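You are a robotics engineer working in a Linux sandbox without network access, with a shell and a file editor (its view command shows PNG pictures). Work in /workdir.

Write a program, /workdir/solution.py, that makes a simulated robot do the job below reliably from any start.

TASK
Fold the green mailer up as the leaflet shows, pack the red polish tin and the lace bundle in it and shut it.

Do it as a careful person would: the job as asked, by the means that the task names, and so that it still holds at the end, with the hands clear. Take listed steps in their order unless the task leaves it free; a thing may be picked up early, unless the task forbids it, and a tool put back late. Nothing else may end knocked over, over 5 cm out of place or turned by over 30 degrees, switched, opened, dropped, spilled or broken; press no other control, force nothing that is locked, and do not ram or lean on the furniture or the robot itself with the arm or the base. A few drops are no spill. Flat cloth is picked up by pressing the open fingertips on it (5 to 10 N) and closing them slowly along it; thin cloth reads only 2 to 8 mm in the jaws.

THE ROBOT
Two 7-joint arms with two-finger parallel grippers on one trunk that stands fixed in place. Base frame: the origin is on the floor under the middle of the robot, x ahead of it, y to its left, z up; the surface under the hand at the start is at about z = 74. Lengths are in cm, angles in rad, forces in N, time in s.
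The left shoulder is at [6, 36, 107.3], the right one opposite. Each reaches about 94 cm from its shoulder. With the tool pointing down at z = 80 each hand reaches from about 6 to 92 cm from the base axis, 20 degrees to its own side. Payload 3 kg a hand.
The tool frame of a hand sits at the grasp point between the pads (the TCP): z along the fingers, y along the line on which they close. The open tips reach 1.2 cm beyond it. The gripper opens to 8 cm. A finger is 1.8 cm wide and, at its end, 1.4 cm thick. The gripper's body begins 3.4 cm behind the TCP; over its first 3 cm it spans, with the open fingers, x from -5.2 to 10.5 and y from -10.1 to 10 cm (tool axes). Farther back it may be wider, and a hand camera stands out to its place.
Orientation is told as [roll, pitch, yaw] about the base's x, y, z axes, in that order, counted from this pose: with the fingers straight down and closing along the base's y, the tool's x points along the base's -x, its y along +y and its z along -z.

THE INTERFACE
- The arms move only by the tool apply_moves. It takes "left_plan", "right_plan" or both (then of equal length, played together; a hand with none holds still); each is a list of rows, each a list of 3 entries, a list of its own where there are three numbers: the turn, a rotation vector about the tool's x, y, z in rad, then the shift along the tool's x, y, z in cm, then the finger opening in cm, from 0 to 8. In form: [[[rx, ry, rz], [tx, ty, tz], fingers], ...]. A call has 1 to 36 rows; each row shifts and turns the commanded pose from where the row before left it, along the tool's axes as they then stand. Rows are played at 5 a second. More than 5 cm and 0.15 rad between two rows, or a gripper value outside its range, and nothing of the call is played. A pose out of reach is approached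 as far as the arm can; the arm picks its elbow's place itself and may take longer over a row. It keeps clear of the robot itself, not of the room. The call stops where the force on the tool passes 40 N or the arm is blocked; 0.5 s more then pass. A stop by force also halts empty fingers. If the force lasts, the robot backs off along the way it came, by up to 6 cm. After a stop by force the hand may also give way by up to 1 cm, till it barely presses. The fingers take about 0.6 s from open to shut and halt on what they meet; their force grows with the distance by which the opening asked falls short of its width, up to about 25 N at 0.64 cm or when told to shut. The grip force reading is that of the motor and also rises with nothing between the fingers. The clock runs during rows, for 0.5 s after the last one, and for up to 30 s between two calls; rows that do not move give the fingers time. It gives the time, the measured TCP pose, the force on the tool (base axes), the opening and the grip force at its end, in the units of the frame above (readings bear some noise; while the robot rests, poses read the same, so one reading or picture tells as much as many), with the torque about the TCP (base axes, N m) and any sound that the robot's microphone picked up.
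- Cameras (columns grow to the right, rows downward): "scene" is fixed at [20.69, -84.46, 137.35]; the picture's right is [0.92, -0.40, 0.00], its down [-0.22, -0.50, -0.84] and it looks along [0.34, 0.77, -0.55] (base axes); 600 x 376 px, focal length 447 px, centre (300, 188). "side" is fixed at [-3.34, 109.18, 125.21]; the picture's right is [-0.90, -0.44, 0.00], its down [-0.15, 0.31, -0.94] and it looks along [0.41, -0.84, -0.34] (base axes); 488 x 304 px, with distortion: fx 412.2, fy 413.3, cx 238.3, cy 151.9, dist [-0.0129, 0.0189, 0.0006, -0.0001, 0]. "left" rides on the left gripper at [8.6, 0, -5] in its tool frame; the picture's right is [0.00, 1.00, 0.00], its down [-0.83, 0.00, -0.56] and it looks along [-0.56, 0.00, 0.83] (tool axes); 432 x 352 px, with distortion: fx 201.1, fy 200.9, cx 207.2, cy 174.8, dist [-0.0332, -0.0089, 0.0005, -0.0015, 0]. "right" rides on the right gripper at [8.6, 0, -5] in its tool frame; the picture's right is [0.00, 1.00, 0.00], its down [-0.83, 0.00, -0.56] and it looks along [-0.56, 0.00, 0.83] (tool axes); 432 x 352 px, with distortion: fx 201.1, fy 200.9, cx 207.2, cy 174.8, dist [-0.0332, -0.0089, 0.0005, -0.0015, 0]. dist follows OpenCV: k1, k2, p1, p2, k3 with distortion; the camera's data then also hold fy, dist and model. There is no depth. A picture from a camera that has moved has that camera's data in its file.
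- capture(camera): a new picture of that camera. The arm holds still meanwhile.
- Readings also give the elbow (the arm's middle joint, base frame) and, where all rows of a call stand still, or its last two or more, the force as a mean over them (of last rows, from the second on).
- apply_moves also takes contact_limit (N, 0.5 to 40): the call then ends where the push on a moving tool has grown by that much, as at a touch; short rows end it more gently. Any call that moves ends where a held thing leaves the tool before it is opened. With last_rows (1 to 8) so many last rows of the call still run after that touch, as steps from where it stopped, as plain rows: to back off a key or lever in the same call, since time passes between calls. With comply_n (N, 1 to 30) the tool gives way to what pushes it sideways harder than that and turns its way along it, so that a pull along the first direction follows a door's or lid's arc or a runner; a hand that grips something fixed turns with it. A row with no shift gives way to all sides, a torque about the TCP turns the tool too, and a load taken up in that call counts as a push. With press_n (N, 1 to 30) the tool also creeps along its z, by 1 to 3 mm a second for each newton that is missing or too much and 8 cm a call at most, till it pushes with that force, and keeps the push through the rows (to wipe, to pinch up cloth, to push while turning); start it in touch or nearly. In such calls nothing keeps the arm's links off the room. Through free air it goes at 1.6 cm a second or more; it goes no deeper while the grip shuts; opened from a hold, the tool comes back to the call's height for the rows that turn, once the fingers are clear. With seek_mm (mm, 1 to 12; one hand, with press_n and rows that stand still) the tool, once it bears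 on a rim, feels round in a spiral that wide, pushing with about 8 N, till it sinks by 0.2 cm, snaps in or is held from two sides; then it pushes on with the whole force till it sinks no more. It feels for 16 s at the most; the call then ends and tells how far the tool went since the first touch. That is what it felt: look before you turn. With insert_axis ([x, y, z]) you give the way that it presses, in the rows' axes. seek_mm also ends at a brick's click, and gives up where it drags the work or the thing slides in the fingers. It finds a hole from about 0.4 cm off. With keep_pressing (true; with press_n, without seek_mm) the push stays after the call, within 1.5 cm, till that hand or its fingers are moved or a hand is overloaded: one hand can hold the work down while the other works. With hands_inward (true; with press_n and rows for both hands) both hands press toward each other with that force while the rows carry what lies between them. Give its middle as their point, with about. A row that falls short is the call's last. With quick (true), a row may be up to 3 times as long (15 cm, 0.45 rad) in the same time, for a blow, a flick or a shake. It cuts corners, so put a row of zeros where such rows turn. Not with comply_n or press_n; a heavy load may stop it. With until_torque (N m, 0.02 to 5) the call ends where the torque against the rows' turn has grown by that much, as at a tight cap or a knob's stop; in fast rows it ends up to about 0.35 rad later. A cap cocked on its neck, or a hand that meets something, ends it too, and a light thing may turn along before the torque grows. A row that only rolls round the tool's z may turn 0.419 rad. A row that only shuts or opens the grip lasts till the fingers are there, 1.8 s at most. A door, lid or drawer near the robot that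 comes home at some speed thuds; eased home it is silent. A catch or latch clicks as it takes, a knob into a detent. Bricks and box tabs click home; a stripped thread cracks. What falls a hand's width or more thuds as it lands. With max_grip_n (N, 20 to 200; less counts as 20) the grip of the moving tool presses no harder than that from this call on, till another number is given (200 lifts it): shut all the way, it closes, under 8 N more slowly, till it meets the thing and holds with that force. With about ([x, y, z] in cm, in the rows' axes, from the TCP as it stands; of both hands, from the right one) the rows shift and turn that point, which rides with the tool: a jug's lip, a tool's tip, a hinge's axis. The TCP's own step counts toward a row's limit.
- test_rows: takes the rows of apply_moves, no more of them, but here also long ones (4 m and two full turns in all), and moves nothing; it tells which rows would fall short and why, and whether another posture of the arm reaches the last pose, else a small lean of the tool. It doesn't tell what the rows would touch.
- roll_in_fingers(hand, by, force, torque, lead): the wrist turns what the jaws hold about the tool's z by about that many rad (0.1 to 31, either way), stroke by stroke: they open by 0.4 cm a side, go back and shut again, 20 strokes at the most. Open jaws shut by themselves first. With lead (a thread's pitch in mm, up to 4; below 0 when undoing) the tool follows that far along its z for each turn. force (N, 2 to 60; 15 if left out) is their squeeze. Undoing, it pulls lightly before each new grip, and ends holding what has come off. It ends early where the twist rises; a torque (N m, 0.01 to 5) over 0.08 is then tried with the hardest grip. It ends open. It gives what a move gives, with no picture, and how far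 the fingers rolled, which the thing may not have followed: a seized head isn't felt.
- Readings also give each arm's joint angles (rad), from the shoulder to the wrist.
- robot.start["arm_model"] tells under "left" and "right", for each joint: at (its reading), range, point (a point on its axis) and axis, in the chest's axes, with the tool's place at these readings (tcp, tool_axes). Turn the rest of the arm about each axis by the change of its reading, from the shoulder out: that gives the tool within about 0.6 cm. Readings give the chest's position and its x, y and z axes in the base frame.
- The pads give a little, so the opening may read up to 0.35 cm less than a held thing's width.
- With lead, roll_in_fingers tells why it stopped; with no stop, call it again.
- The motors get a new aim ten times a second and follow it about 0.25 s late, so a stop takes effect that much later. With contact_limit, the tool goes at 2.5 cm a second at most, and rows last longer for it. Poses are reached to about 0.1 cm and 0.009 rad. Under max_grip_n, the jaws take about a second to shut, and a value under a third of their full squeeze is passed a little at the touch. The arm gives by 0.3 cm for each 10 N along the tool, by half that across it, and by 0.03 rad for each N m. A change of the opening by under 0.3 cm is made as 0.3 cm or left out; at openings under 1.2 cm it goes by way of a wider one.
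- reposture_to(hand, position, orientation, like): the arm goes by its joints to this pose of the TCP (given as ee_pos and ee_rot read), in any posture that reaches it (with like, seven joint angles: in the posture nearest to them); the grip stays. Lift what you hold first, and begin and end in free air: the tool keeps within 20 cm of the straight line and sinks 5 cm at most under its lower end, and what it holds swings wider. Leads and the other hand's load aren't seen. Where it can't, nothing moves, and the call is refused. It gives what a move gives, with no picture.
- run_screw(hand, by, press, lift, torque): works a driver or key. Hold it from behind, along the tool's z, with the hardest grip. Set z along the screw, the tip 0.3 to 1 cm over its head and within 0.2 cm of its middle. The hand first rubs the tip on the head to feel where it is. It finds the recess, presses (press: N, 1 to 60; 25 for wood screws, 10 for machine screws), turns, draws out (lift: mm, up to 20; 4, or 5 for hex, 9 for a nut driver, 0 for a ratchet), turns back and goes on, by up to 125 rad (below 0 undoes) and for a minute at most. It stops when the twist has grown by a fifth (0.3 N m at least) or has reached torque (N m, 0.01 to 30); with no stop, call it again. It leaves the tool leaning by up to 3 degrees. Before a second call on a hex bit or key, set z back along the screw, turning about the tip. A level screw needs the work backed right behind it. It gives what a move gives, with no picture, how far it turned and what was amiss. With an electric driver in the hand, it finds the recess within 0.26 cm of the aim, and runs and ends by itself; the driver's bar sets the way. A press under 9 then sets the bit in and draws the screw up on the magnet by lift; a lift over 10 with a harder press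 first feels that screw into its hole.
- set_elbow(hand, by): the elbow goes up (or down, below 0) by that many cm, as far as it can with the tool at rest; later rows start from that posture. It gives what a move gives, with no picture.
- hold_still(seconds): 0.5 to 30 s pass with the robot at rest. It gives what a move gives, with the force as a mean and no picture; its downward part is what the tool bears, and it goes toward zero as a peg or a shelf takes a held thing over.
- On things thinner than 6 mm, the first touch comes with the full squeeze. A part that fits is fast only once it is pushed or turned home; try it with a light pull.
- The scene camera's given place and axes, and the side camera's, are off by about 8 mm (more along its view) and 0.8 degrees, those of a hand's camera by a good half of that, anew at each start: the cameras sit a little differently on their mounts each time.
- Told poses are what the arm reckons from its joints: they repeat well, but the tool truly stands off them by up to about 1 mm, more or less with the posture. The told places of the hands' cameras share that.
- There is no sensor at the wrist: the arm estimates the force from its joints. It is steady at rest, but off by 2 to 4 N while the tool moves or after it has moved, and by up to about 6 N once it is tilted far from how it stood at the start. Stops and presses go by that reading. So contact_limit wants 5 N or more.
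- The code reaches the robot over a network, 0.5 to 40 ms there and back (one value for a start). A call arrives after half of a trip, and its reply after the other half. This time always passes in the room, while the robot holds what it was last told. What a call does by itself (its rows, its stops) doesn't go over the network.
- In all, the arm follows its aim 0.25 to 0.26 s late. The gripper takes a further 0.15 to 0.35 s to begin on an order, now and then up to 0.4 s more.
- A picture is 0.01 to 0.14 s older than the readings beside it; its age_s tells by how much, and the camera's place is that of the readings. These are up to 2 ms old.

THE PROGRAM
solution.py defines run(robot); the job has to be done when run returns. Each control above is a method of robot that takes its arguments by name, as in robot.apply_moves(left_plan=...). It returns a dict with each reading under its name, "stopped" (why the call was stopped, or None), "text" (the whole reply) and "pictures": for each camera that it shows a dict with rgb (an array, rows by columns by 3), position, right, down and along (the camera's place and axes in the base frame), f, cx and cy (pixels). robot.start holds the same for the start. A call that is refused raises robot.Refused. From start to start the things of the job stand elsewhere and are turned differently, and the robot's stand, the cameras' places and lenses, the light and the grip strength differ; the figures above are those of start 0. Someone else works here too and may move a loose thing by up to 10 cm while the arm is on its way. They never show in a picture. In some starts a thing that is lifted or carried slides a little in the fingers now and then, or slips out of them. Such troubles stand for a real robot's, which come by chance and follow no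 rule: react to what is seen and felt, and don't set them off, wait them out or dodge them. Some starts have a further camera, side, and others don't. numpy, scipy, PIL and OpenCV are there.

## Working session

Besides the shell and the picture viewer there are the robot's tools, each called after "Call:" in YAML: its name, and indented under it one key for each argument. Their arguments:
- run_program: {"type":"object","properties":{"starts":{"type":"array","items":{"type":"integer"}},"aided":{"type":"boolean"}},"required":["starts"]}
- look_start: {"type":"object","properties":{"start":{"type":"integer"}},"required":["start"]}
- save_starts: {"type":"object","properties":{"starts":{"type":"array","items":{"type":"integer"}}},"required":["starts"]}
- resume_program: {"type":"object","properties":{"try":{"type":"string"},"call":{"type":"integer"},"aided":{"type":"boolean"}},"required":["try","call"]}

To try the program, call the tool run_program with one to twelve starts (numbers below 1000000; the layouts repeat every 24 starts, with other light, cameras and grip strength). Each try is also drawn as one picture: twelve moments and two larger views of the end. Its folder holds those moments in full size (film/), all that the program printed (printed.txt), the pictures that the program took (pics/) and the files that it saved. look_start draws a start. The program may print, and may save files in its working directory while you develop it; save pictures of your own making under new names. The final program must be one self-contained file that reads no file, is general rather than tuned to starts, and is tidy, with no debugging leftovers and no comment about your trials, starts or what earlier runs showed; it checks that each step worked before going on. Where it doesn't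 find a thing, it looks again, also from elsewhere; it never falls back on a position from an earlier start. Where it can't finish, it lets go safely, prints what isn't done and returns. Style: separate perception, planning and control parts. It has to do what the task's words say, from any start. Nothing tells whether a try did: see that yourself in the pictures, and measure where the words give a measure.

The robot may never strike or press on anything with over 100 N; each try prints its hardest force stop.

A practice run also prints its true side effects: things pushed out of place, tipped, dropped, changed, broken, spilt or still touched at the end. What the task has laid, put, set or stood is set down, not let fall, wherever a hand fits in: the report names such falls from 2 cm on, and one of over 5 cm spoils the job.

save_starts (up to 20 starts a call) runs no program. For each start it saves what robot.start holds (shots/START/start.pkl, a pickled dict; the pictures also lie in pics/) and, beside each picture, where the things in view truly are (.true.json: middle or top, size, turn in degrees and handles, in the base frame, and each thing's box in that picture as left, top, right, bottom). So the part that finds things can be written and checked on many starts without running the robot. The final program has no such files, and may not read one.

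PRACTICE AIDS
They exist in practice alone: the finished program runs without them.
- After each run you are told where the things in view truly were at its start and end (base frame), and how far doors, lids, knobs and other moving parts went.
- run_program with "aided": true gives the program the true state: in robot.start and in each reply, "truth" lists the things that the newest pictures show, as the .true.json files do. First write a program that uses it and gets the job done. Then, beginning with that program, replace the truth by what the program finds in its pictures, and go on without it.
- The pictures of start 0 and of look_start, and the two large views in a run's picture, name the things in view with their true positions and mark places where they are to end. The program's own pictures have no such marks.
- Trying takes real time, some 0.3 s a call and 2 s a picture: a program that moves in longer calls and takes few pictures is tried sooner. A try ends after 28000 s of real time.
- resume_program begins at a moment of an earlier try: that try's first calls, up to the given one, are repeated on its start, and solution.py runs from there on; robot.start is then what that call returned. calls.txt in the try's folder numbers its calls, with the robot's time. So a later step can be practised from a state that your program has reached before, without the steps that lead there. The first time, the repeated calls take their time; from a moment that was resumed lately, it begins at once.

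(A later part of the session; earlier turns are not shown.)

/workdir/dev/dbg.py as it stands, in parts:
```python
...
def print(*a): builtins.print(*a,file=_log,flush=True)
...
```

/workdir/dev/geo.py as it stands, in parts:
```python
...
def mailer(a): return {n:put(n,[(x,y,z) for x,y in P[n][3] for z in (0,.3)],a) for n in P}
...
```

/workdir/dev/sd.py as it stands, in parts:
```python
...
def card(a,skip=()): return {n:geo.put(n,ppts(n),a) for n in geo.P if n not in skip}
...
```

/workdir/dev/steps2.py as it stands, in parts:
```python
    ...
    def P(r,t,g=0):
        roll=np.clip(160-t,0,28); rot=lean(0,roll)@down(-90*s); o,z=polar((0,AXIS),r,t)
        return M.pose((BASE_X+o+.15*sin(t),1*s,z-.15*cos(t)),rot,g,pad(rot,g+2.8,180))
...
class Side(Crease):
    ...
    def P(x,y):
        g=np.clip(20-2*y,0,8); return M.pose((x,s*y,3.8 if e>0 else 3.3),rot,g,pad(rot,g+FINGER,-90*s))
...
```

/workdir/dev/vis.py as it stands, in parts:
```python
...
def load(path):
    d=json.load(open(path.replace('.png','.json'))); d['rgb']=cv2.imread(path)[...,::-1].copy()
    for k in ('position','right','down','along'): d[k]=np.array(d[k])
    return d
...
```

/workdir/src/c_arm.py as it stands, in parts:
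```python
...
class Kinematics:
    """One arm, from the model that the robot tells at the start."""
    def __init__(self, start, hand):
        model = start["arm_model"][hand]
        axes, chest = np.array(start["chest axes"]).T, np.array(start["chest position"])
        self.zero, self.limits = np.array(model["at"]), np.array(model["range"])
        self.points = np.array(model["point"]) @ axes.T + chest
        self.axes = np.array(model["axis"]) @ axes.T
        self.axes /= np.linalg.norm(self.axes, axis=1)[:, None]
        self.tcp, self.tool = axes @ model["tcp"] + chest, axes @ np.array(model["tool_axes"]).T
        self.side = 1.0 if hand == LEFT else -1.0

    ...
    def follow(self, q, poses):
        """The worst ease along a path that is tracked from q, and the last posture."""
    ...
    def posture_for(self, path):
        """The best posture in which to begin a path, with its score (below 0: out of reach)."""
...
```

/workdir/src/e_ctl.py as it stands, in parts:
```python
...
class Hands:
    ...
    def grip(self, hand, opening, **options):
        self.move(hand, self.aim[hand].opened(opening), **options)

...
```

View /workdir/tmp/a.png

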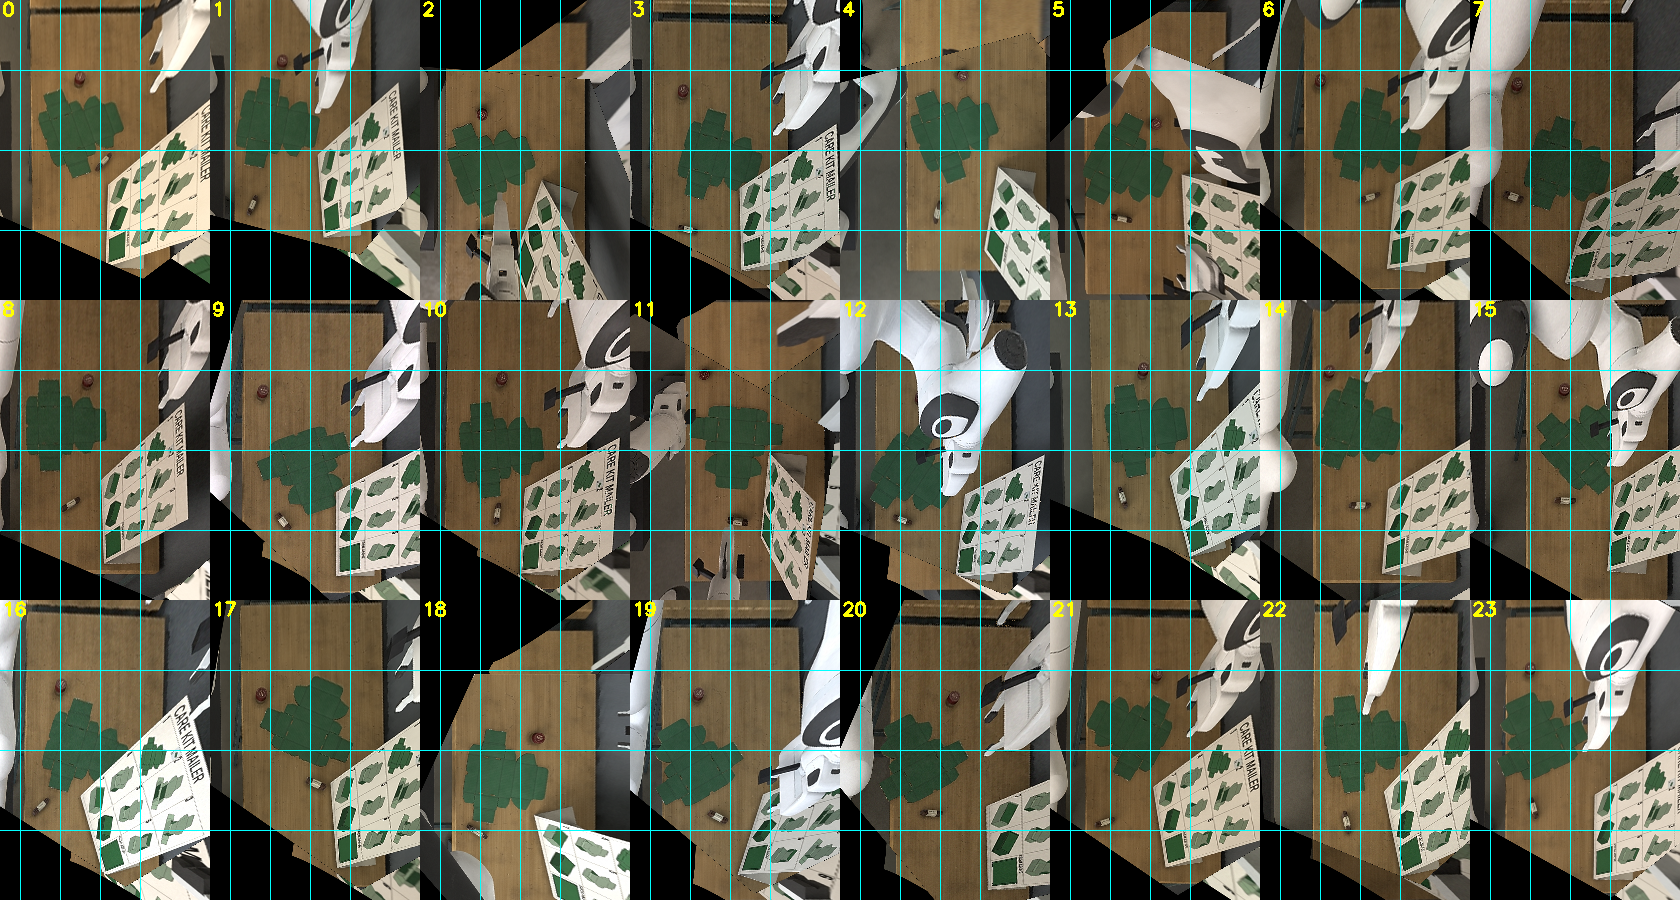

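```bash
cd /workdir; mkdir -p old; cp -r src old/src1; cp -r dev old/dev1
cat > src/a_base.py <<'E'
"""Fold a flat mailer blank into a box, pack a tin and a lace bundle in it and shut it.

Units are cm, N and degrees. The mailer's frame has its origin on the table under the middle of
the box's base, X toward the lid, Y to the left of X and Z up. A side is +1 (left) or -1 (right).

The parts: geometry, the mailer's shape, perception, planning (arms, folds, places) and control.
"""
import itertools
import re

import cv2
import numpy as np
from scipy.optimize import least_squares
from scipy.spatial.transform import Rotation

LEFT, RIGHT = "left", "right"
OTHER = {LEFT: RIGHT, RIGHT: LEFT}
SIDE_OF = {LEFT: 1, RIGHT: -1}
HAND_ON = {1: LEFT, -1: RIGHT}
TIN, LACE = "tin", "lace bundle"

TABLE = 74.0
OVERHEAD = TABLE + 27.8             # nothing on the table reaches this height
PARK = {LEFT: (46.0, 42.0, 110.0), RIGHT: (45.0, -30.0, 112.0)}
TOOL_DOWN = np.diag([-1.0, 1.0, -1.0])
TIP = 1.2                           # the finger tips lie this far beyond the TCP
FINGER = 1.4                        # thickness of a finger at its tip
HAND_HULL = np.array([(x, y, z) for xs, ys, zs in (
    ((-0.9, 0.9), (-5.4, 5.4), (TIP,)), ((-2.2, 2.2), (-10.2, 0.0, 10.2), (-3.4,)),
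    ((-3.2, 3.2), (-10.2, 10.2), (-10.5,)), ((-5.2, 10.5), (-1.6, 1.6), (-3.8, -7.8)),
    ((0.0,), (-9.5, 9.5), (-14.0,)), ((-5.5, 5.5), (-5.5, 5.5), (-19.0, -28.0)))
    for x in xs for y in ys for z in zs])


class Failure(Exception):
    """A step could not be done."""


def require(condition, complaint):
    if not condition:
        raise Failure(complaint)


# =================================================================================== geometry

def sin(deg):
    return np.sin(np.radians(deg))


def cos(deg):
    return np.cos(np.radians(deg))


def wrap(deg):
    return (deg + 180.0) % 360.0 - 180.0


def bearing(vector):
    return float(np.degrees(np.arctan2(vector[1], vector[0])))


def toward(heading):
    return np.array([cos(heading), sin(heading), 0.0])


def polar(centre, radius, deg):
    return centre[0] + radius * cos(deg), centre[1] + radius * sin(deg)


def spin(axis, deg):
    """Rotation matrix about a unit axis."""
    x, y, z = axis
    k = np.array([[0.0, -z, y], [z, 0.0, -x], [-y, x, 0.0]])
    return np.eye(3) + sin(deg) * k + (1.0 - cos(deg)) * k @ k


def yaw(deg):
    return spin((0, 0, 1), deg)


def rotvec(matrix):
    return Rotation.from_matrix(matrix).as_rotvec()


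def down(camera_heading):
    """Tool pointing down, with its camera toward this heading."""
    return yaw(camera_heading - 180.0) @ TOOL_DOWN


def lean(heading, deg):
    """Rotation that tips the top of the tool toward this heading."""
    return spin(toward(heading + 90.0), deg)


def pad(rot, opening, heading):
    """Tool coordinates of the end of the pad on the finger that lies toward this heading."""
    return np.array([0.0, np.sign(rot[:, 1] @ toward(heading)) * opening / 2.0, TIP])


class Pose:
    """Where a hand is to be: TCP position, tool axes and finger opening."""

    def __init__(self, position, rot, opening):
        self.p, self.rot, self.opening = np.array(position, float), rot, float(opening)

    def shifted(self, shift):
        return Pose(self.p + shift, self.rot, self.opening)

    def raised(self, height):
        return self.shifted((0.0, 0.0, height))

    def backed(self, distance):
        return self.shifted(-distance * self.rot[:, 2])

    def opened(self, opening):
        return Pose(self.p, self.rot, opening)

    def hull(self):
        return HAND_HULL @ self.rot.T + self.p

    def over(self, height):
        """Raised until no part of the hand is lower than this height."""
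        return self.raised(max(0.0, height - self.hull()[:, 2].min()))

    def blend(self, other, share):
        turn = Rotation.from_rotvec(rotvec(self.rot.T @ other.rot) * share).as_matrix()
        return Pose(self.p + (other.p - self.p) * share, self.rot @ turn, other.opening)

    def steps_to(self, other, step, turn):
        angle = np.degrees(np.linalg.norm(rotvec(self.rot.T @ other.rot)))
        return int(max(1, np.ceil(max(np.linalg.norm(other.p - self.p) / step, angle / turn) - 1e-6)))


def dense(start, path, step, turn):
    """The poses from start along a path, no farther apart than step and turn."""
    poses = []
    for goal in path:
        count = start.steps_to(goal, step, turn)
        poses += [start.blend(goal, (i + 1) / count) for i in range(count)]
        start = goal
    return poses


class Frame:
    """A frame that stands on the table."""

    def __init__(self, x, y, heading):
        self.origin, self.heading, self.rot = np.array([x, y, TABLE]), float(heading), yaw(heading)

    def world(self, points):
        return np.asarray(points, float) @ self.rot.T + self.origin

    def local(self, points):
        return (np.asarray(points, float) - self.origin) @ self.rot

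    def shifted(self, x, y, turn=0.0):
        return Frame(*self.world((x, y, 0.0))[:2], self.heading + turn)

    def blend(self, other, share):
        return Frame(*(self.origin + (other.origin - self.origin) * share)[:2],
                     self.heading + wrap(other.heading - self.heading) * share)

    def distance(self, other, radius=10.0):
        """About how far a point at this radius moves between the two frames."""
        turn = np.radians(wrap(other.heading - self.heading))
        return float(np.hypot(np.linalg.norm(other.origin - self.origin), radius * turn))

    def pose(self, point, rot, opening, tool_point=(0.0, 0.0, TIP)):
        """The hand pose that puts a point of the tool on a point of this frame."""
        rot = self.rot @ rot
        return Pose(self.world(point) - rot @ np.asarray(tool_point, float), rot, opening)

    def carried(self, pose, goal):
        """A hand pose that moves along when this frame moves to the goal frame."""
        return Pose(goal.world(self.local(pose.p)), goal.rot @ self.rot.T @ pose.rot, pose.opening)

    def tilted(self, pose, heading, offset, deg):
        """A hand pose turned about a line on the table, so that what lies toward heading rises."""
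        turn, pivot = lean(self.heading + heading, -deg), self.world(offset * toward(heading))
        return Pose(pivot + turn @ (pose.p - pivot), turn @ pose.rot, pose.opening)


E
cat > src/b_model.py <<'E'
# ========================================================================= the mailer's shape

CARD = 0.3                                          # thickness; the creases lie in its middle
AXIS = CARD / 2.0
FRONT_EDGE, BASE_X, LID_X, FLAP_X, FLAP_EDGE = 11.9, 5.65, 11.95, 22.92, 28.5
WING_Y, EAR_Y, BASE_Y, TOP_Y, INNER_Y, SIDE_EDGE = 8.72, 9.49, 9.83, 16.12, 16.8, 22.8
RIM = LID_X - BASE_X + AXIS                         # height of the lid's crease on the folded box
LID = FLAP_X - LID_X
FRONT, BACK, TOP, FLAP = "front wall", "back wall", "lid", "tuck flap"
FRONT_EAR, BACK_EAR, OUTER, RIDGE, INNER, WING = (
    {1: "left " + name, -1: "right " + name}
    for name in ("front ear", "back ear", "outer wall", "wall top", "inner wall", "lid wing"))


def rectangle(x0, x1, y0, y1):
    return [(x0, y0), (x1, y0), (x1, y1), (x0, y1)]


def blank_panels():
    """name: (parent, a point on the crease, heading away from it, convex outline), parents first."""
    flap = [(FLAP_X, 8.4), (27.5, 8.4), (FLAP_EDGE, 7.0)]
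    ear = [(0.3, 0.0), (0.3, 4.6), (0.7, 5.0), (4.7, 5.0), (6.0, 2.6), (6.05, 0.0)]
    wing = [(12.3, WING_Y), (12.7, 10.2), (13.6, 11.6), (15.2, 13.0), (17.2, 14.05), (20.6, 14.05), (22.3, WING_Y)]
    panels = {
        "base": (None, (0.0, 0.0), 0, rectangle(-BASE_X, BASE_X, -BASE_Y, BASE_Y)),
        FRONT: ("base", (-BASE_X, 0.0), 180, rectangle(-FRONT_EDGE, -BASE_X, -EAR_Y, EAR_Y)),
        BACK: ("base", (BASE_X, 0.0), 0, rectangle(BASE_X, LID_X, -EAR_Y, EAR_Y)),
        TOP: (BACK, (LID_X, 0.0), 0, rectangle(LID_X, FLAP_X, -WING_Y, WING_Y)),
        FLAP: (TOP, (FLAP_X, 0.0), 0, flap + [(x, -y) for x, y in flap[::-1]])}
    for side in (1, -1):
        for name, parent, crease, outline in (
                (FRONT_EAR, FRONT, EAR_Y, [(-BASE_X - x, EAR_Y + y) for x, y in ear]),
                (BACK_EAR, BACK, EAR_Y, [(BASE_X + x, EAR_Y + y) for x, y in ear]),
                (OUTER, "base", BASE_Y, rectangle(-5.55, 5.55, BASE_Y, TOP_Y)),
                (RIDGE, OUTER[side], TOP_Y, rectangle(-5.2, 5.2, TOP_Y, INNER_Y)),
                (INNER, RIDGE[side], INNER_Y, [(-5.2, INNER_Y), (5.2, INNER_Y), (5.0, SIDE_EDGE), (-5.0, SIDE_EDGE)]),
                (WING, TOP, WING_Y, wing)):
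            panels[name[side]] = (parent, (0.0, side * crease), 90 * side, [(x, side * y) for x, y in outline])
    return panels


PANELS = blank_panels()


def panel_faces(angles):
    """name: the corners of the panel's inner and outer face in the mailer's frame, folded by these angles."""
    moves, faces = {None: (np.eye(3), np.zeros(3))}, {}
    for name, (parent, crease, heading, outline) in PANELS.items():
        rot, shift = moves[parent]
        turn, pivot = lean(heading, -angles.get(name, 0.0)), np.array([*crease, AXIS])
        moves[name] = rot @ turn, shift + rot @ (pivot - turn @ pivot)
        corners = np.array([[(x, y, z) for x, y in outline] for z in (CARD, 0.0)])
        faces[name] = corners @ moves[name][0].T + moves[name][1]
    return faces


E
python3 - <<'E'
s=open('/workdir/src/c_arm.py').read()
s=s.replace('self.side = 1.0 if hand == LEFT else -1.0','self.side = SIDE_OF[hand]')
open('/workdir/src/d_arm.py','w').write(s)
E
rm src/c_arm.py src/f_fold.py src/e_ctl.py
cat > src/e_fold.py <<'E'
# ============================================================================ planning: folds

class Section:
    """A plane across a crease, in which the fingers close. Its points are (out, up).

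    At roll 0 the fingers point against up; roll tips the tool outward, pitch toward its camera.
    """

    def __init__(self, box, origin, out, up, camera):
        self.box, self.origin, self.out, self.up = box, np.array(origin, float), np.array(out), np.array(up)
        self.axis = np.cross(self.up, self.out)
        x = self.axis * np.sign(self.axis @ camera)
        self.rot = np.c_[x, np.cross(x, self.up), -self.up]
        self.outer = np.sign(self.rot[:, 1] @ self.out)

    @classmethod
    def level(cls, box, heading, offset, along, camera):
        """Across a crease on the table that lies at offset toward heading; along goes to the left."""
        return cls(box, yaw(heading) @ (offset, along, 0.0), toward(heading), (0, 0, 1), toward(camera))

    def far(self, point, roll, opening=8.0, reach=TIP, pitch=0.0):
        """The outer pad, at reach along the finger, on the point."""
        rot = spin(self.axis, roll) @ self.rot @ spin((0, 1, 0), -pitch)
        return self.box.pose(self.origin + point[0] * self.out + point[1] * self.up, rot, opening,
                             (0.0, self.outer * opening / 2.0, reach))

    def near(self, point, roll, opening, pitch=0.0):
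        """The end of the inner pad on the point."""
        return self.far(polar(point, opening, -roll), roll, opening, TIP, pitch)

    def span(self, near, far, pitch=0.0):
        """The end of each pad on its point."""
        gap = (far[0] - near[0], near[1] - far[1])
        return self.far(far, bearing(gap), np.hypot(*gap), TIP, pitch)

    def pinch(self, point, deg, opening=0.0, pitch=0.0):
        """The TCP on a point of a panel that stands at this angle."""
        return self.far(point, 90.0 - deg, 0.0, 0.0, pitch).opened(opening)

    def felt(self, pose, opening):
        """The point at which the outer pad of a hand pose ends."""
        offset = self.box.local(pose.p + pose.rot @ (0.0, self.outer * opening / 2.0, TIP)) - self.origin
        return offset @ self.out, offset @ self.up


def arc(radius, deg):
    """A point of a panel that is folded up about a crease on the table."""
    return polar((0.0, AXIS), radius, deg)


def skin(radius, deg, crease=(0.0, 0.0), gap=0.0):
    """A point on the outer face of a panel that is folded inward from upright."""
    return polar(polar(crease, radius, 90.0 + deg), AXIS + gap, deg)


def resting_on(box, point, camera, opening, leaning):
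    """The open finger tips on a flat panel, the tool leaning toward a heading."""
    rot = lean(leaning, 15.0) @ down(camera)
    return box.pose((*point, CARD + 0.88 * sin(15.0)), rot, opening)


def dragging(box, grip, goal):
    """Takes the mailer to the goal frame by a grip on it."""
    count = 2 + int(box.distance(goal) / 4.0)
    return [box.carried(grip.raised(0.4), box.blend(goal, i / count)) for i in range(count + 1)
            ] + [box.carried(grip, goal)]


def viewing(box, hand, ahead=0.0):
    """A pose from which the hand's camera overlooks the mailer."""
    camera = 180.0 - 65.0 * SIDE_OF[hand]
    return Pose(box.world((ahead, 0.0, 0.0)) + 12.0 * toward(camera), down(camera), 8.0).over(OVERHEAD)


class HandleFold:
    """Lifts an inner wall off the table by the friction of a pad on its edge; it then serves as a handle."""

    EDGE, ROLL = SIDE_EDGE - INNER_Y, 2.6

    def __init__(self, box, side, camera=180, holder_camera=-90):
        self.cut = cut = Section.level(box, 90 * side, INNER_Y, 0.0, camera)
        self.holder = resting_on(box, (0.0, -side * (3.0 if holder_camera < 0 else 6.0)),
                                 holder_camera * side, 5.6, -90 * side)
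        self.start = self.at(0.9, 1.0)
        self.rise = [self.at(-0.18 - up * up / 22.0, up, 3.0 * up) for up in (0.5, 1.0, 1.5, 2.0, 2.5, 3.0)]
        self.close = [cut.far((4.6, 3.8), 20), cut.far((3.8, 4.5), 28), cut.far(arc(5.7, 55), 35)
                      ] + [cut.far(arc(4.6, 53), 35, opening, 0.0) for opening in (8, 6.5, 5, 3.5, 2)]
        self.grip = cut.pinch(arc(4.6, 55), 55)

    def at(self, beyond, up, roll=0.0):
        """The outer pad this far beyond the edge."""
        return self.cut.far((self.EDGE + beyond, up), self.ROLL + roll)


class BackFold:
    """Folds the back wall by the lid, which the left hand takes from behind."""

    LEVER = FLAP_EDGE - BASE_X

    def __init__(self, box):
        self.box, self.cut = box, Section.level(box, 0, BASE_X, -1.5, 90)
        hook = [self.cut.far(arc(self.LEVER - 0.1, deg), 25, 8.0, -0.3) for deg in range(5, 66, 6)]
        self.start = self.cut.far((self.LEVER + 2.0, 2.1), 25, 8.0, -0.3)
        self.stroke = hook + [self.cut.far(arc(self.LEVER - 1.5, deg), 90 - deg) for deg in (71, 77, 83, 89)]
        self.unhook = self.stroke[:4:-1] + [self.cut.far(arc(self.LEVER + 2.0, 28), 25, 8.0, -0.3)]
        self.holder = resting_on(box, (0.0, -18.6), -90, 7.0, -90)

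    def tilt(self, grip):
        return self.box.tilted(grip, 0, -FRONT_EDGE, 5.5)

    def push(self, radius, deg):
        """The shut fingers on the outside of the back wall and the lid."""
        point = polar(arc(radius, deg), AXIS, deg - 90.0)
        return self.cut.far(point, np.clip(160.0 - deg, 0.0, 28.0), -2.0 * FINGER).opened(0.0)

    def swing(self, begin):
        return [self.push(self.LEVER - 1.3 - min(deg, 90) / 180.0, deg) for deg in (*np.arange(begin, 130, 6), 132)]

    def slide(self):
        return [self.push(radius, 132) for radius in (self.LEVER - 1.8, 17.0, 12.0, 8.0, 5.2)]

    def angle_felt(self, pose):
        out, up = self.cut.felt(pose, -2.0 * FINGER)
        return bearing((out, up - AXIS)) % 360.0 + 1.7


class FrontFold:
    """Takes the front wall while the blank is tilted about the back crease, and folds it up."""

    TILT = 36

    def __init__(self, box):
        self.box, self.cut = box, Section.level(box, 180, BASE_X, -5.5, 90)
        self.catch = self.at(14, self.TILT)
        self.lower = [self.at(14 + 1.25 * (self.TILT - tilt), tilt) for tilt in range(self.TILT - 6, -1, -6)]
        self.fold = [self.at(deg) for deg in (68, 76, 84, 92, 100, 108, 115)]

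    def at(self, deg, tilt=0.0):
        return self.tilt(self.cut.pinch(arc(4.35, deg), deg), tilt)

    def tilt(self, pose, deg):
        return self.box.tilted(pose, 180, -BASE_X, deg)


def front_grip(box, hand, deg=90.0):
    """A pinch on the front wall near the hand's own end of it."""
    side = SIDE_OF[hand]
    return Section.level(box, 180, BASE_X, -7.0 * side, 90 * side).pinch(arc(4.35, deg), deg, pitch=12.0)


def side_grip(box, hand):
    """A pinch on the finished side wall, leaning away from the lid."""
    return box.pose((-3.6, EAR_Y * SIDE_OF[hand], 5.2), lean(180, 25) @ down(180), 0.0, (0.0, 0.0, 0.0))


def lid_nudge(box, side):
    """Draws the top of the upright lid forward, which sets the back wall upright."""
    cut = Section.level(box, 0, 0.0, 4.0 * side, 90 * side)
    return lambda x: cut.far((x, 21.0), 0.0)


def back_ear_hook(box, side):
    """The first fold of a back ear, with the hand leaning clear of the lid and its wing."""
    path = []
    for x, y, z, opening, tilt in ((8.7, 18.0, 7.2, 8, 9), (8.7, 13.2, 3.8, 8, 9), (6.0, 13.1, 3.8, 8, 4),
                                   (3.6, 12.6, 3.8, 6, 0), (2.3, 11.0, 3.8, 4, 0), (2.0, 9.5, 3.8, 3, 0)):
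        rot = lean(180, tilt) @ lean(90 * side, 56) @ down(-90 * side)
        path.append(box.pose((x, side * y, z), rot, opening, pad(rot, opening, 0)))
    return path, [path[-1].backed(8.0).raised(2.0)]


def ear_sweep(box, side, back):
    """One finger sweeps an ear far into the box, so that it springs back to square. The way in and out."""
    rot, end = lean(180, 33 if back else 0) @ down(180), 1 if back else -1

    def finger(x, y):
        opening = np.clip(20.0 - 2.0 * y, 0.0, 8.0)
        return box.pose((end * x, side * y, 3.8 if back else 3.3), rot, opening,
                        pad(rot, opening + FINGER, -90 * side))

    way = [(2.4, 15.5)] if back else [(8.8, 13.3), (5.5, 13.6), (3.4, 12.8), (2.5, 11.0)]
    path = [finger(*point) for point in way + [(2.45, 10.0), (2.5, 7.6), (3.5, 6.3)]]
    return [path[0].backed(6.0)] + path, [path[-2], path[-3], finger(2.4, 12.0), finger(2.4, 12.0).backed(6.0)]


class SideFold:
    """Raises an outer wall, rolls the inner wall over the ears and presses its tabs home."""

    WALL, RIDGE_WIDTH, GRIP = TOP_Y - BASE_Y, INNER_Y - TOP_Y, 5.1

    def __init__(self, box, side):
        self.cut = cut = Section.level(box, 90 * side, BASE_Y, side, 180)
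        self.hook = [cut.far((15.0, 1.6), 38), cut.far((11.0, 1.6), 38)]
        tip = polar((6.9, 0.7), self.GRIP - TIP, 53)
        self.close = [cut.far((10.2, 2.5), 37, 6.5)] + [cut.far(tip, 35, opening) for opening in (4.5, 3.0, 1.5)]
        self.grip = self.pinch(0.0, 55, 3)
        self.crease = [self.pinch(0.0, 64, 2), self.pinch(0.2, 73, 1)
                       ] + [self.pinch(1.0, deg, 0, 17) for deg in (82, 90, 98, 106)]
        self.lift = [self.pinch(0.2, deg, wall, ridge) for wall, deg, ridge in (
            (0, 92, 15), (0, 80, 12), (15, 82, 8), (30, 86, 6), (45, 91, 5), (60, 97, 4), (75, 104, 4), (87, 112, 4))]
        held = polar(arc(self.WALL + self.RIDGE_WIDTH, 87), self.GRIP - 0.2 - TIP, 112)
        self.bend = [cut.far(held, -22, opening) for opening in (1.5, 3.0, 5.0)] + [
            cut.far(self.face(deg, radius, ridge), roll, 5.0)
            for deg, radius, ridge, roll in ((25, 3.0, 8, 5), (48, 2.8, 12, 22), (66, 2.8, 17, 35))]
        self.swap = [cut.far(self.face(66, 2.8, 17), 35, opening) for opening in (4, 3, 2, 1, 0, 0, 0)]
        touch = self.face(73, 2.0, 19)
        self.level = [cut.near(self.face(70, 2.4, 18), 20, 0.0), cut.near(touch, 5, 0.0)]
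        self.straddle = [cut.near(touch, 5, opening) for opening in (2, 4, 6, 7, 7, 7)
                         ] + [cut.span(touch, (out, 5.25)) for out in (4.2, 2.4, 0.7)]
        self.roll = [cut.span(self.face(deg, radius, ridge), (out, up)) for deg, radius, ridge, out, up in (
            (90, 2.8, 22, 0.4, 5.3), (110, 3.3, 24, 0.3, 5.0), (130, 3.8, 26, 0.25, 4.5),
            (145, 4.2, 30, 0.2, 3.5), (158, 4.3, 40, 0.2, 2.95), (168, 4.1, 50, 0.2, 2.85))]
        self.clamp = cut.near((-0.8, 2.6), 0, 0.92)

    def pinch(self, deeper, deg, wall, ridge=20):
        """A pinch on the inner wall as it points at deg."""
        crease = polar(arc(self.WALL, wall), self.RIDGE_WIDTH, wall + ridge)
        return self.cut.pinch(polar(crease, self.GRIP - deeper, deg), deg)

    def face(self, deg, radius, ridge):
        """A point on the outside of the inner wall, rolled by deg over the upright outer wall."""
        return skin(radius, deg, polar(arc(self.WALL, 90), self.RIDGE_WIDTH, 90 + ridge))

    def path(self):
        return self.hook + self.close + self.crease + self.lift + self.bend + self.level + self.straddle + self.roll


def flap_grip(box, lid, deg):
    """The left hand's pinch on the end of the tuck flap, from the side."""
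    cut = Section(box, (BASE_X, 7.4, RIM), (1, 0, 0), (0, 0, 1), (0, -1, 0))
    return cut.pinch(polar(polar((0, 0), LID, 90 + lid), 4.4, 90 + lid + deg), 90 + lid + deg, pitch=-76.0)


def wing_fold(box, side):
    """Pushes a wing in from behind, straddles wing and lid, and squeezes the wing flat on the lid."""
    cut, pitch = Section(box, (BASE_X, WING_Y * side, 12.6), (1, 0, 0), (0, side, 0), (0, 0, 1)), 15.0
    push = [cut.near((3.0, 4.0), 40, 0.0, pitch)] + [
        cut.near(skin(radius, deg, (-give, 0.0)), roll, 0.0, pitch) for deg, radius, give, roll in (
            (0, 4.0, 0.0, 40), (20, 3.8, 0.3, 40), (40, 3.4, 0.5, 35), (60, 2.8, 0.4, 22), (78, 2.3, 0.2, 8))]
    touch = skin(2.3, 80)
    straddle = [cut.near(touch, 6, min(opening, 5.0), pitch) for opening in np.arange(0.5, 6.1, 0.5)
                ] + [cut.span(touch, (2.0, -1.0), pitch), cut.span(skin(2.5, 88), (0.9, -1.4), pitch)]
    squeeze = [cut.span(skin(radius, deg), (0.2, up), pitch) for deg, radius, up in (
        (100, 2.7, -1.6), (115, 2.9, -2.0), (130, 3.1, -2.5), (145, 3.2, -2.9), (160, 3.2, -3.1))
    ] + [cut.far((AXIS, -3.2), 0, opening, TIP, pitch) for opening in (0.9, 0.5)]
    return push, straddle, squeeze


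def lid_tuck(box):
    """One finger steers the flap behind the front wall while the other brings the lid down."""
    cut = Section(box, (BASE_X, 0.0, RIM), (1, 0, 0), (0, 0, 1), (0, 1, 0))
    steer = [cut.span(skin(on_flap, lid + flap, polar((0, 0), LID, 90 + lid)), skin(LID - on_lid, lid, gap=gap))
             for lid, flap, on_flap, on_lid, gap in (
                 (0, 48, 4.0, -0.3, 1.0), (0, 56, 4.0, 0.0, 1.0), (8, 70, 4.1, 1.3, 0.7), (16, 82, 4.2, 3.0, 0.4),
                 (26, 91, 4.2, 4.8, 0.2), (38, 99, 4.2, 6.0, 0.0), (48, 107, 4.2, 6.0, 0.0),
                 (56, 114, 4.2, 6.0, 0.0), (62, 114, 4.1, 6.0, 0.0), (68, 107, 3.6, 6.0, 0.0))]
    lower = [cut.far(skin(5.0, 68), -10, opening) for opening in (7.0, 7.5, 8.0, 8.0)
             ] + [cut.far(skin(5.0, lid), roll) for lid, roll in ((72, -8), (77, -5), (82, -2), (87, 0), (90, 0))]
    return [steer[0].backed(4.0)] + steer, lower


E
cat > src/g_hands.py <<'E'
# ============================================================================= control: hands

class Hands:
    """Moves the two hands through poses in the base frame."""

    STIFFNESS = 28.0    # N for each cm that a hand is sent into what it touches

    def __init__(self, robot):
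        self.robot, self.state = robot, robot.start
        self.arm = {hand: Kinematics(robot.start, hand) for hand in OTHER}
        self.aim = {hand: self.measured(hand) for hand in OTHER}
        self.rest_force = {hand: np.zeros(3) for hand in OTHER}
        self.clicked = False

    def measured(self, hand):
        rot = Rotation.from_euler("xyz", self.state[hand + "_ee_rot"]).as_matrix() @ TOOL_DOWN
        return Pose(self.state[hand + "_ee_pos"], rot, np.clip(self.opening(hand), 0.0, 8.0))

    def opening(self, hand):
        return self.state[hand + "_opening"]

    def joints(self, hand):
        return np.array(self.state[hand + "_joint angles"])

    def force(self, hand):
        return np.array(self.state[hand + "_ft_force"]) - self.rest_force[hand]

    def tare(self, hand):
        self.rest_force[hand] = np.array(self.state[hand + "_ft_force"])

    def row(self, hand, pose):
        here, self.aim[hand] = self.aim[hand], pose
        return [rotvec(here.rot.T @ pose.rot).tolist(), (here.rot.T @ (pose.p - here.p)).tolist(), pose.opening]

    def play(self, hand, path, step=3.0, turn=7.0, **options):
        """Plays a pose or a list of poses. Tells why it stopped early, if it did."""
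        poses = dense(self.aim[hand], path if isinstance(path, list) else [path], step, turn)
        while poses:
            size = int(np.ceil(len(poses) / np.ceil(len(poses) / 36)))
            rows = [self.row(hand, pose) for pose in poses[:size]]
            self.state = self.robot.apply_moves(**{hand + "_plan": rows}, **options)
            self.clicked |= "click" in self.state["text"]
            why = self.state["stopped"] or next((key for key in self.state if "out of reach" in key), None)
            if why:
                size = min(size, int(re.search(r"row (\d+)|$", why).group(1) or size))
                self.aim[hand] = self.measured(hand).opened(poses[size - 1].opening)
                if "held thing left" not in why:    # a panel that springs off the pads is no reason to stop
                    return why
                poses = poses[:size] + dense(self.aim[hand], poses[size - 1:], step, turn)
            poses = poses[size:]
        return None

    def move(self, hand, path, step=3.0, turn=7.0, **options):
        """Like play, but a stop is a failure."""
        why = self.play(hand, path, step, turn, **options)
        require(not why, f"the {hand} hand was stopped: {why}")

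    def set_fingers(self, hand, opening, **options):
        self.move(hand, [self.aim[hand].opened(opening)] * 4, **options)

    def pinch(self, hand, pose, what):
        """Shuts the fingers at this pose and checks that they hold card."""
        self.move(hand, [pose.opened(1.5)] * 3 + [pose] * 4, 1.0)
        self.check_hold(hand, what)

    def check_hold(self, hand, what):
        require(0.15 < self.opening(hand) < 1.25, f"the {hand} hand does not hold the {what}")

    def press(self, hand, newtons, travel=1.2):
        """Sends the hand down (or up) until it bears on the work with this force."""
        floor = self.aim[hand].p[2] - travel
        for _ in range(8):
            missing, room = newtons - self.force(hand)[2], self.aim[hand].p[2] - floor
            if abs(missing) < 2.5 or room < 0.05:
                break
            self.move(hand, self.aim[hand].raised(-min(room, np.clip(missing / self.STIFFNESS, -0.6, 0.6))), 0.15)

    def bear_down(self, hand, pose, newtons, until_click=False):
        """Presses straight down from a pose, steering against the arm's sideways give."""
        outward = toward(bearing(pose.p - self.arm[hand].points[1]))
        for _ in range(14):
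            force, here, aim = self.force(hand)[2], self.measured(hand), self.aim[hand]
            if force > newtons - 2.0 or (until_click and self.clicked):
                break
            sink = min(0.18, (newtons - force) / self.STIFFNESS + 0.03)
            shift = (pose.p - here.p) * (1, 1, 0) - (0, 0, sink) - 0.35 * sink * (force > 3.0) * outward
            if self.play(hand, Pose(aim.p + shift, pose.rot @ here.rot.T @ aim.rot, aim.opening), 0.15):
                break

    def rise(self, hand, height=OVERHEAD):
        """Straight up until the whole hand is over this height, as far as the arm reaches."""
        goal = self.aim[hand].over(height)
        if goal.p[2] > self.aim[hand].p[2] + 0.3:
            self.play(hand, goal, 4.5)

    def park(self, hand):
        """Takes a hand up and out to its own side."""
        self.rise(hand)
        here = self.aim[hand]
        self.play(hand, Pose(PARK[hand], here.rot, here.opening), 4.5)

    def fly(self, hand, path, height=OVERHEAD):
        """Goes at this height to over the first pose of a path, in a posture that suits the whole path."""
        arm, over = self.arm[hand], path[0].over(height)
        self.rise(hand, height)
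        way = [pose.over(height) for pose in dense(self.aim[hand], [over], 8.0, 20.0)]
        direct, _ = arm.follow(self.joints(hand), way + dense(over, path, 8.0, 20.0))
        if direct < 0.45:
            parked = Pose(PARK[hand], over.rot, over.opening)
            score, posture = arm.posture_for([parked, over] + path)
            require(max(score, direct) >= 0.0, f"the {hand} hand cannot reach its work")
            if score > direct + 0.1 or direct < 0.0:
                self.park(hand)
                self.reposture(hand, parked, posture)
                way = [over.over(OVERHEAD), over]
        self.move(hand, way, 4.5, 8.0)

    def reposture(self, hand, pose, posture):
        angles = Rotation.from_matrix(pose.rot @ TOOL_DOWN.T).as_euler("xyz")
        try:
            self.state = self.robot.reposture_to(hand=hand, position=pose.p.tolist(),
                                                 orientation=angles.tolist(), like=posture.tolist())
        except self.robot.Refused as refusal:
            raise Failure(f"the {hand} arm cannot change its posture: {refusal}") from None
        self.aim[hand] = self.measured(hand).opened(self.aim[hand].opening)


E
grep -n "Refused" -r runs/*/printed.txt | head -3; python3 - <<'E'
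import pickle
st=pickle.load(open('/workdir/shots/13/start.pkl','rb')); print(st.keys()); print({k:(v if k!='rgb' else v.shape) for k,v in st['pictures']['left'].items()})
for s in (0,5,11): 
    st=pickle.load(open(f'/workdir/shots/{s}/start.pkl','rb')); print(st['chest position'],st['left_ee_pos'],st['right_ee_pos'],st['left_ee_rot'],st['right_ee_rot'],[ (k,v['f'],v['rgb'].shape) for k,v in st['pictures'].items()])
E
```

```text
runs/003_start10/printed.txt:2:['Refused', '__class__', '__delattr__', '__dict__', '__dir__', '__doc__', '__eq__', '__firstlineno__', '__format__', '__ge__', '__getattr__', '__getattribute__', '__getstate__', '__gt__', '__hash__', '__init__', '__init_subclass__', '__le__', '__lt__', '__module__', '__ne__', '__new__', '__reduce__', '__reduce_ex__', '__repr__', '__setattr__', '__sizeof__', '__static_attributes__', '__str__', '__subclasshook__', '__weakref__', '_answer', '_n', 'start']
dict_keys(['stopped', 'text', 'time_s', 'left_ee_pos', 'left_ee_rot', 'left_ft_force', 'left_wrist_torque', 'left_opening', 'left_finger_force', 'left_joint angles', 'left_elbow', 'right_ee_pos', 'right_ee_rot', 'right_ft_force', 'right_wrist_torque', 'right_opening', 'right_finger_force', 'right_joint angles', 'right_elbow', 'chest position', 'chest axes', 'pictures', 'arm_model'])
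{'position': array([ 47.18,  39.66, 108.09]), 'right': array([8.e-04, 1.e+00, 3.e-04]), 'down': array([ 0.8284, -0.0009,  0.5602]), 'along': array([ 5.602e-01, -2.000e-04, -8.284e-01]), 'f': 201.1, 'cx': 207.2, 'cy': 174.8, 'fy': 200.9, 'dist': array([-0.0332, -0.0089,  0.0005, -0.0015,  0.    ]), 'model': 'radial', 'age_s': 0.034, 'rgb': (352, 432, 3)}
[0.0, -0.0, 107.32] [42.86, 38.09, 105.95] [65.32, -3.95, 97.94] [0.0, 0.0, 0.0] [0.0, 0.0, 0.0] [('scene', 447.2, (376, 600, 3)), ('right', 201.1, (352, 432, 3)), ('left', 201.1, (352, 432, 3)), ('side', 412.2, (304, 488, 3))]
[-0.03, 0.03, 107.3] [51.94, 19.5, 104.75] [48.4, -26.63, 104.7] [0.0, 0.002, -0.002] [0.0, 0.0, 0.0] [('scene', 414.3, (376, 600, 3)), ('right', 201.1, (352, 432, 3)), ('left', 201.1, (352, 432, 3)), ('side', 412.2, (304, 488, 3))]
[-0.0, 0.0, 107.31] [48.16, 32.52, 102.67] [63.81, -15.35, 101.36] [0.0, 0.0, -0.001] [0.0, 0.0, 0.0] [('scene', 447.5, (376, 600, 3)), ('right', 201.1, (352, 432, 3)), ('left', 201.1, (352, 432, 3)), ('side', 412.2, (304, 488, 3))]
```

```bash
cd /workdir; cat > src/f_place.py <<'E'
# =========================================================================== planning: places

def ends_work(box):
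    """The paths (hand, poses) that fold the front and back walls."""
    handle, back, front = HandleFold(box, -1), BackFold(box), FrontFold(box)
    return [(LEFT, [back.start] + back.stroke), (LEFT, back.swing(20) + back.slide() + [back.push(5.2, 170)]),
            (LEFT, [front.catch] + front.lower + front.fold), (RIGHT, [handle.grip, front.tilt(handle.grip, front.TILT)]),
            (RIGHT, [back.holder]), (RIGHT, [front_grip(box, RIGHT, deg) for deg in (55, 90)])]


def side_work(box, side):
    hand, holder = HAND_ON[side], HAND_ON[-side]
    return [(hand, ear_sweep(box, side, True)[0]), (hand, back_ear_hook(box, side)[0]),
            (hand, ear_sweep(box, side, False)[0]), (hand, SideFold(box, side).path()),
            (holder, [front_grip(box, holder)])]


def finishing_work(box):
    return [(LEFT, [flap_grip(box, 0, 0).backed(6.0)] + [flap_grip(box, 0, deg) for deg in (0, 55, 110)]),
            (LEFT, sum(lid_tuck(box), []))
            ] + [(hand, path) for hand, side in SIDE_OF.items()
                 for path in ([side_grip(box, hand)], sum(wing_fold(box, side), []))]


E
cat > dev/off.py <<'E'
import pickle,sys,glob,time,json
for _f in sorted(glob.glob('/workdir/src/*.py')): exec(open(_f).read())
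np.set_printoptions(precision=2,suppress=True,linewidth=160)
st=pickle.load(open('/workdir/shots/13/start.pkl','rb'))
K={h:Kinematics(st,h) for h in OTHER}
def score(h,path): s,q=K[h].posture_for(path); return round(float(s),2)
def truth(s):
    T={}
    for f in glob.glob(f'/workdir/shots/{s}/pics/*.true.json'):
        for t in json.load(open(f))['things']: T[t['name']]=t
    return T
E
nproc; cat > tmp/feas.py <<'E'
exec(open('/workdir/dev/off.py').read())
from multiprocessing import Pool
W={'ends':ends_work,'left':lambda b:side_work(b,1),'right':lambda b:side_work(b,-1),'fin':finishing_work}
def f(a):
    n,x,y,h=a; w=9;k=-1
    for i,(hand,p) in enumerate(W[n](Frame(x,y,h))):
        s=score(hand,[Pose(PARK[hand],p[0].rot,0),p[0].over(OVERHEAD)]+p)
        if s<w: w,k=s,i
        if w<0: break
    return w,k
t=time.time(); print(f(('ends',46,10,28)),f(('left',52,10,0)),time.time()-t)
with Pool() as P:
  for n,hs,ys in (('ends',(20,35,50),(0,10,20)),('left',(-15,0,15),(0,10,20)),('right',(-15,0,15),(0,10,20,30)),('fin',(-15,0,15),(0,10,20))):
    xs=(40,44,48,52,56,60); print(n,xs)
    for h in hs:
      for y in ys:
        print(h,y,' '.join('%5.2f(%d)'%r if r[0]>=0 else '   --(%d)'%r[1] for r in P.map(f,[(n,x,y,h) for x in xs])))
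E
export OMP_NUM_THREADS=1; time python3 tmp/feas.py
```

```text
2
(0.32, 2) (0.34, 3) 0.92057204246521
ends (40, 44, 48, 52, 56, 60)
20 0  0.29(2)    --(1)    --(0)    --(0)    --(0)    --(0)
20 10  0.29(2)  0.29(2)    --(1)    --(0)    --(0)    --(0)
20 20    --(2)    --(2)    --(1)    --(0)    --(0)    --(0)
35 0  0.35(2)  0.35(2)  0.35(2)    --(1)    --(0)    --(0)
35 10  0.32(1)  0.35(2)  0.35(2)    --(1)    --(0)    --(0)
35 20  0.28(1)  0.35(1)    --(3)    --(1)    --(0)    --(0)
50 0  0.32(5)  0.32(5)    --(3)    --(3)    --(3)    --(0)
50 10  0.25(5)    --(3)    --(3)    --(3)    --(3)    --(1)
50 20    --(3)    --(3)    --(3) -0.00(3)    --(3)    --(0)
left (40, 44, 48, 52, 56, 60)
-15 0  0.14(3)  0.19(3)  0.26(3)  0.34(3)  0.38(0)  0.38(0)
-15 10  0.20(3)  0.28(3)  0.34(3)  0.38(0)  0.38(0)  0.38(0)
-15 20  0.16(0)  0.21(0)  0.22(0)  0.25(0)  0.27(0)  0.27(0)
0 0    --(0)  0.11(3)  0.16(3)  0.21(3)  0.26(3)  0.30(3)
0 10    --(0)  0.23(3)  0.29(3)  0.34(3)  0.38(0)  0.38(0)
0 20    --(0)  0.19(0)  0.23(0)  0.25(0)  0.27(0)  0.28(0)
15 0    --(0)    --(0)    --(0)    --(0)  0.09(3)  0.14(3)
15 10    --(0)  0.26(0)  0.22(3)  0.23(3)  0.25(3)  0.29(3)
15 20    --(0)    --(0)  0.28(0)  0.34(0)  0.34(0)  0.34(0)
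right (40, 44, 48, 52, 56, 60)
-15 0    --(0)    --(0)    --(0)  0.32(0)  0.36(3)  0.35(3)
-15 10    --(0)    --(0)    --(0)    --(0)  0.20(3)  0.23(3)
-15 20    --(0)    --(0)    --(0)    --(3)    --(0)  0.15(3)
-15 30    --(1)    --(0)    --(0)    --(0)    --(3)    --(1)
0 0  0.10(4)  0.22(4)  0.33(4)  0.39(3)  0.40(0)  0.39(0)
0 10    --(0)  0.08(3)  0.15(3)  0.23(3)  0.29(3)  0.35(3)
0 20    --(0)    --(3)  0.05(3)  0.15(3)  0.22(3)  0.24(3)
0 30    --(0)    --(3)    --(3)    --(3) -0.00(3)    --(3)
15 0  0.06(4)  0.17(4)  0.29(4)  0.38(0)  0.36(0)  0.34(0)
15 10  0.18(4)  0.25(3)  0.33(3)  0.38(0)  0.38(0)  0.38(0)
15 20  0.09(3)  0.18(3)  0.27(3)  0.35(3)  0.32(3)  0.25(3)
15 30    --(4)  0.04(3)  0.01(3)    --(3)    --(3)    --(3)
fin (40, 44, 48, 52, 56, 60)
-15 0  0.03(4) -0.00(4)    --(4)    --(4)    --(1)    --(1)
-15 10  0.11(4)  0.06(4)    --(4)    --(4)    --(3)    --(1)
-15 20    --(4)    --(4) -0.00(4)    --(4)    --(3)    --(3)
0 0 -0.00(2)  0.25(2)  0.37(2)  0.47(2)    --(1)    --(1)
0 10    --(4)  0.26(4)  0.33(1)  0.38(1)  0.43(1)    --(1)
0 20    --(2)  0.16(1)  0.24(1)  0.30(1)  0.36(1)    --(3)
15 0  0.05(2)    --(2)    --(2)    --(2)    --(5)    --(1)
15 10  0.02(2)    --(2)    --(2)    --(5)    --(5)    --(5)
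15 20    --(2)  0.21(1)    --(5)    --(5)    --(5)    --(5)
real	0m45.556s
user	1m20.383s
sys	0m0.281s
```

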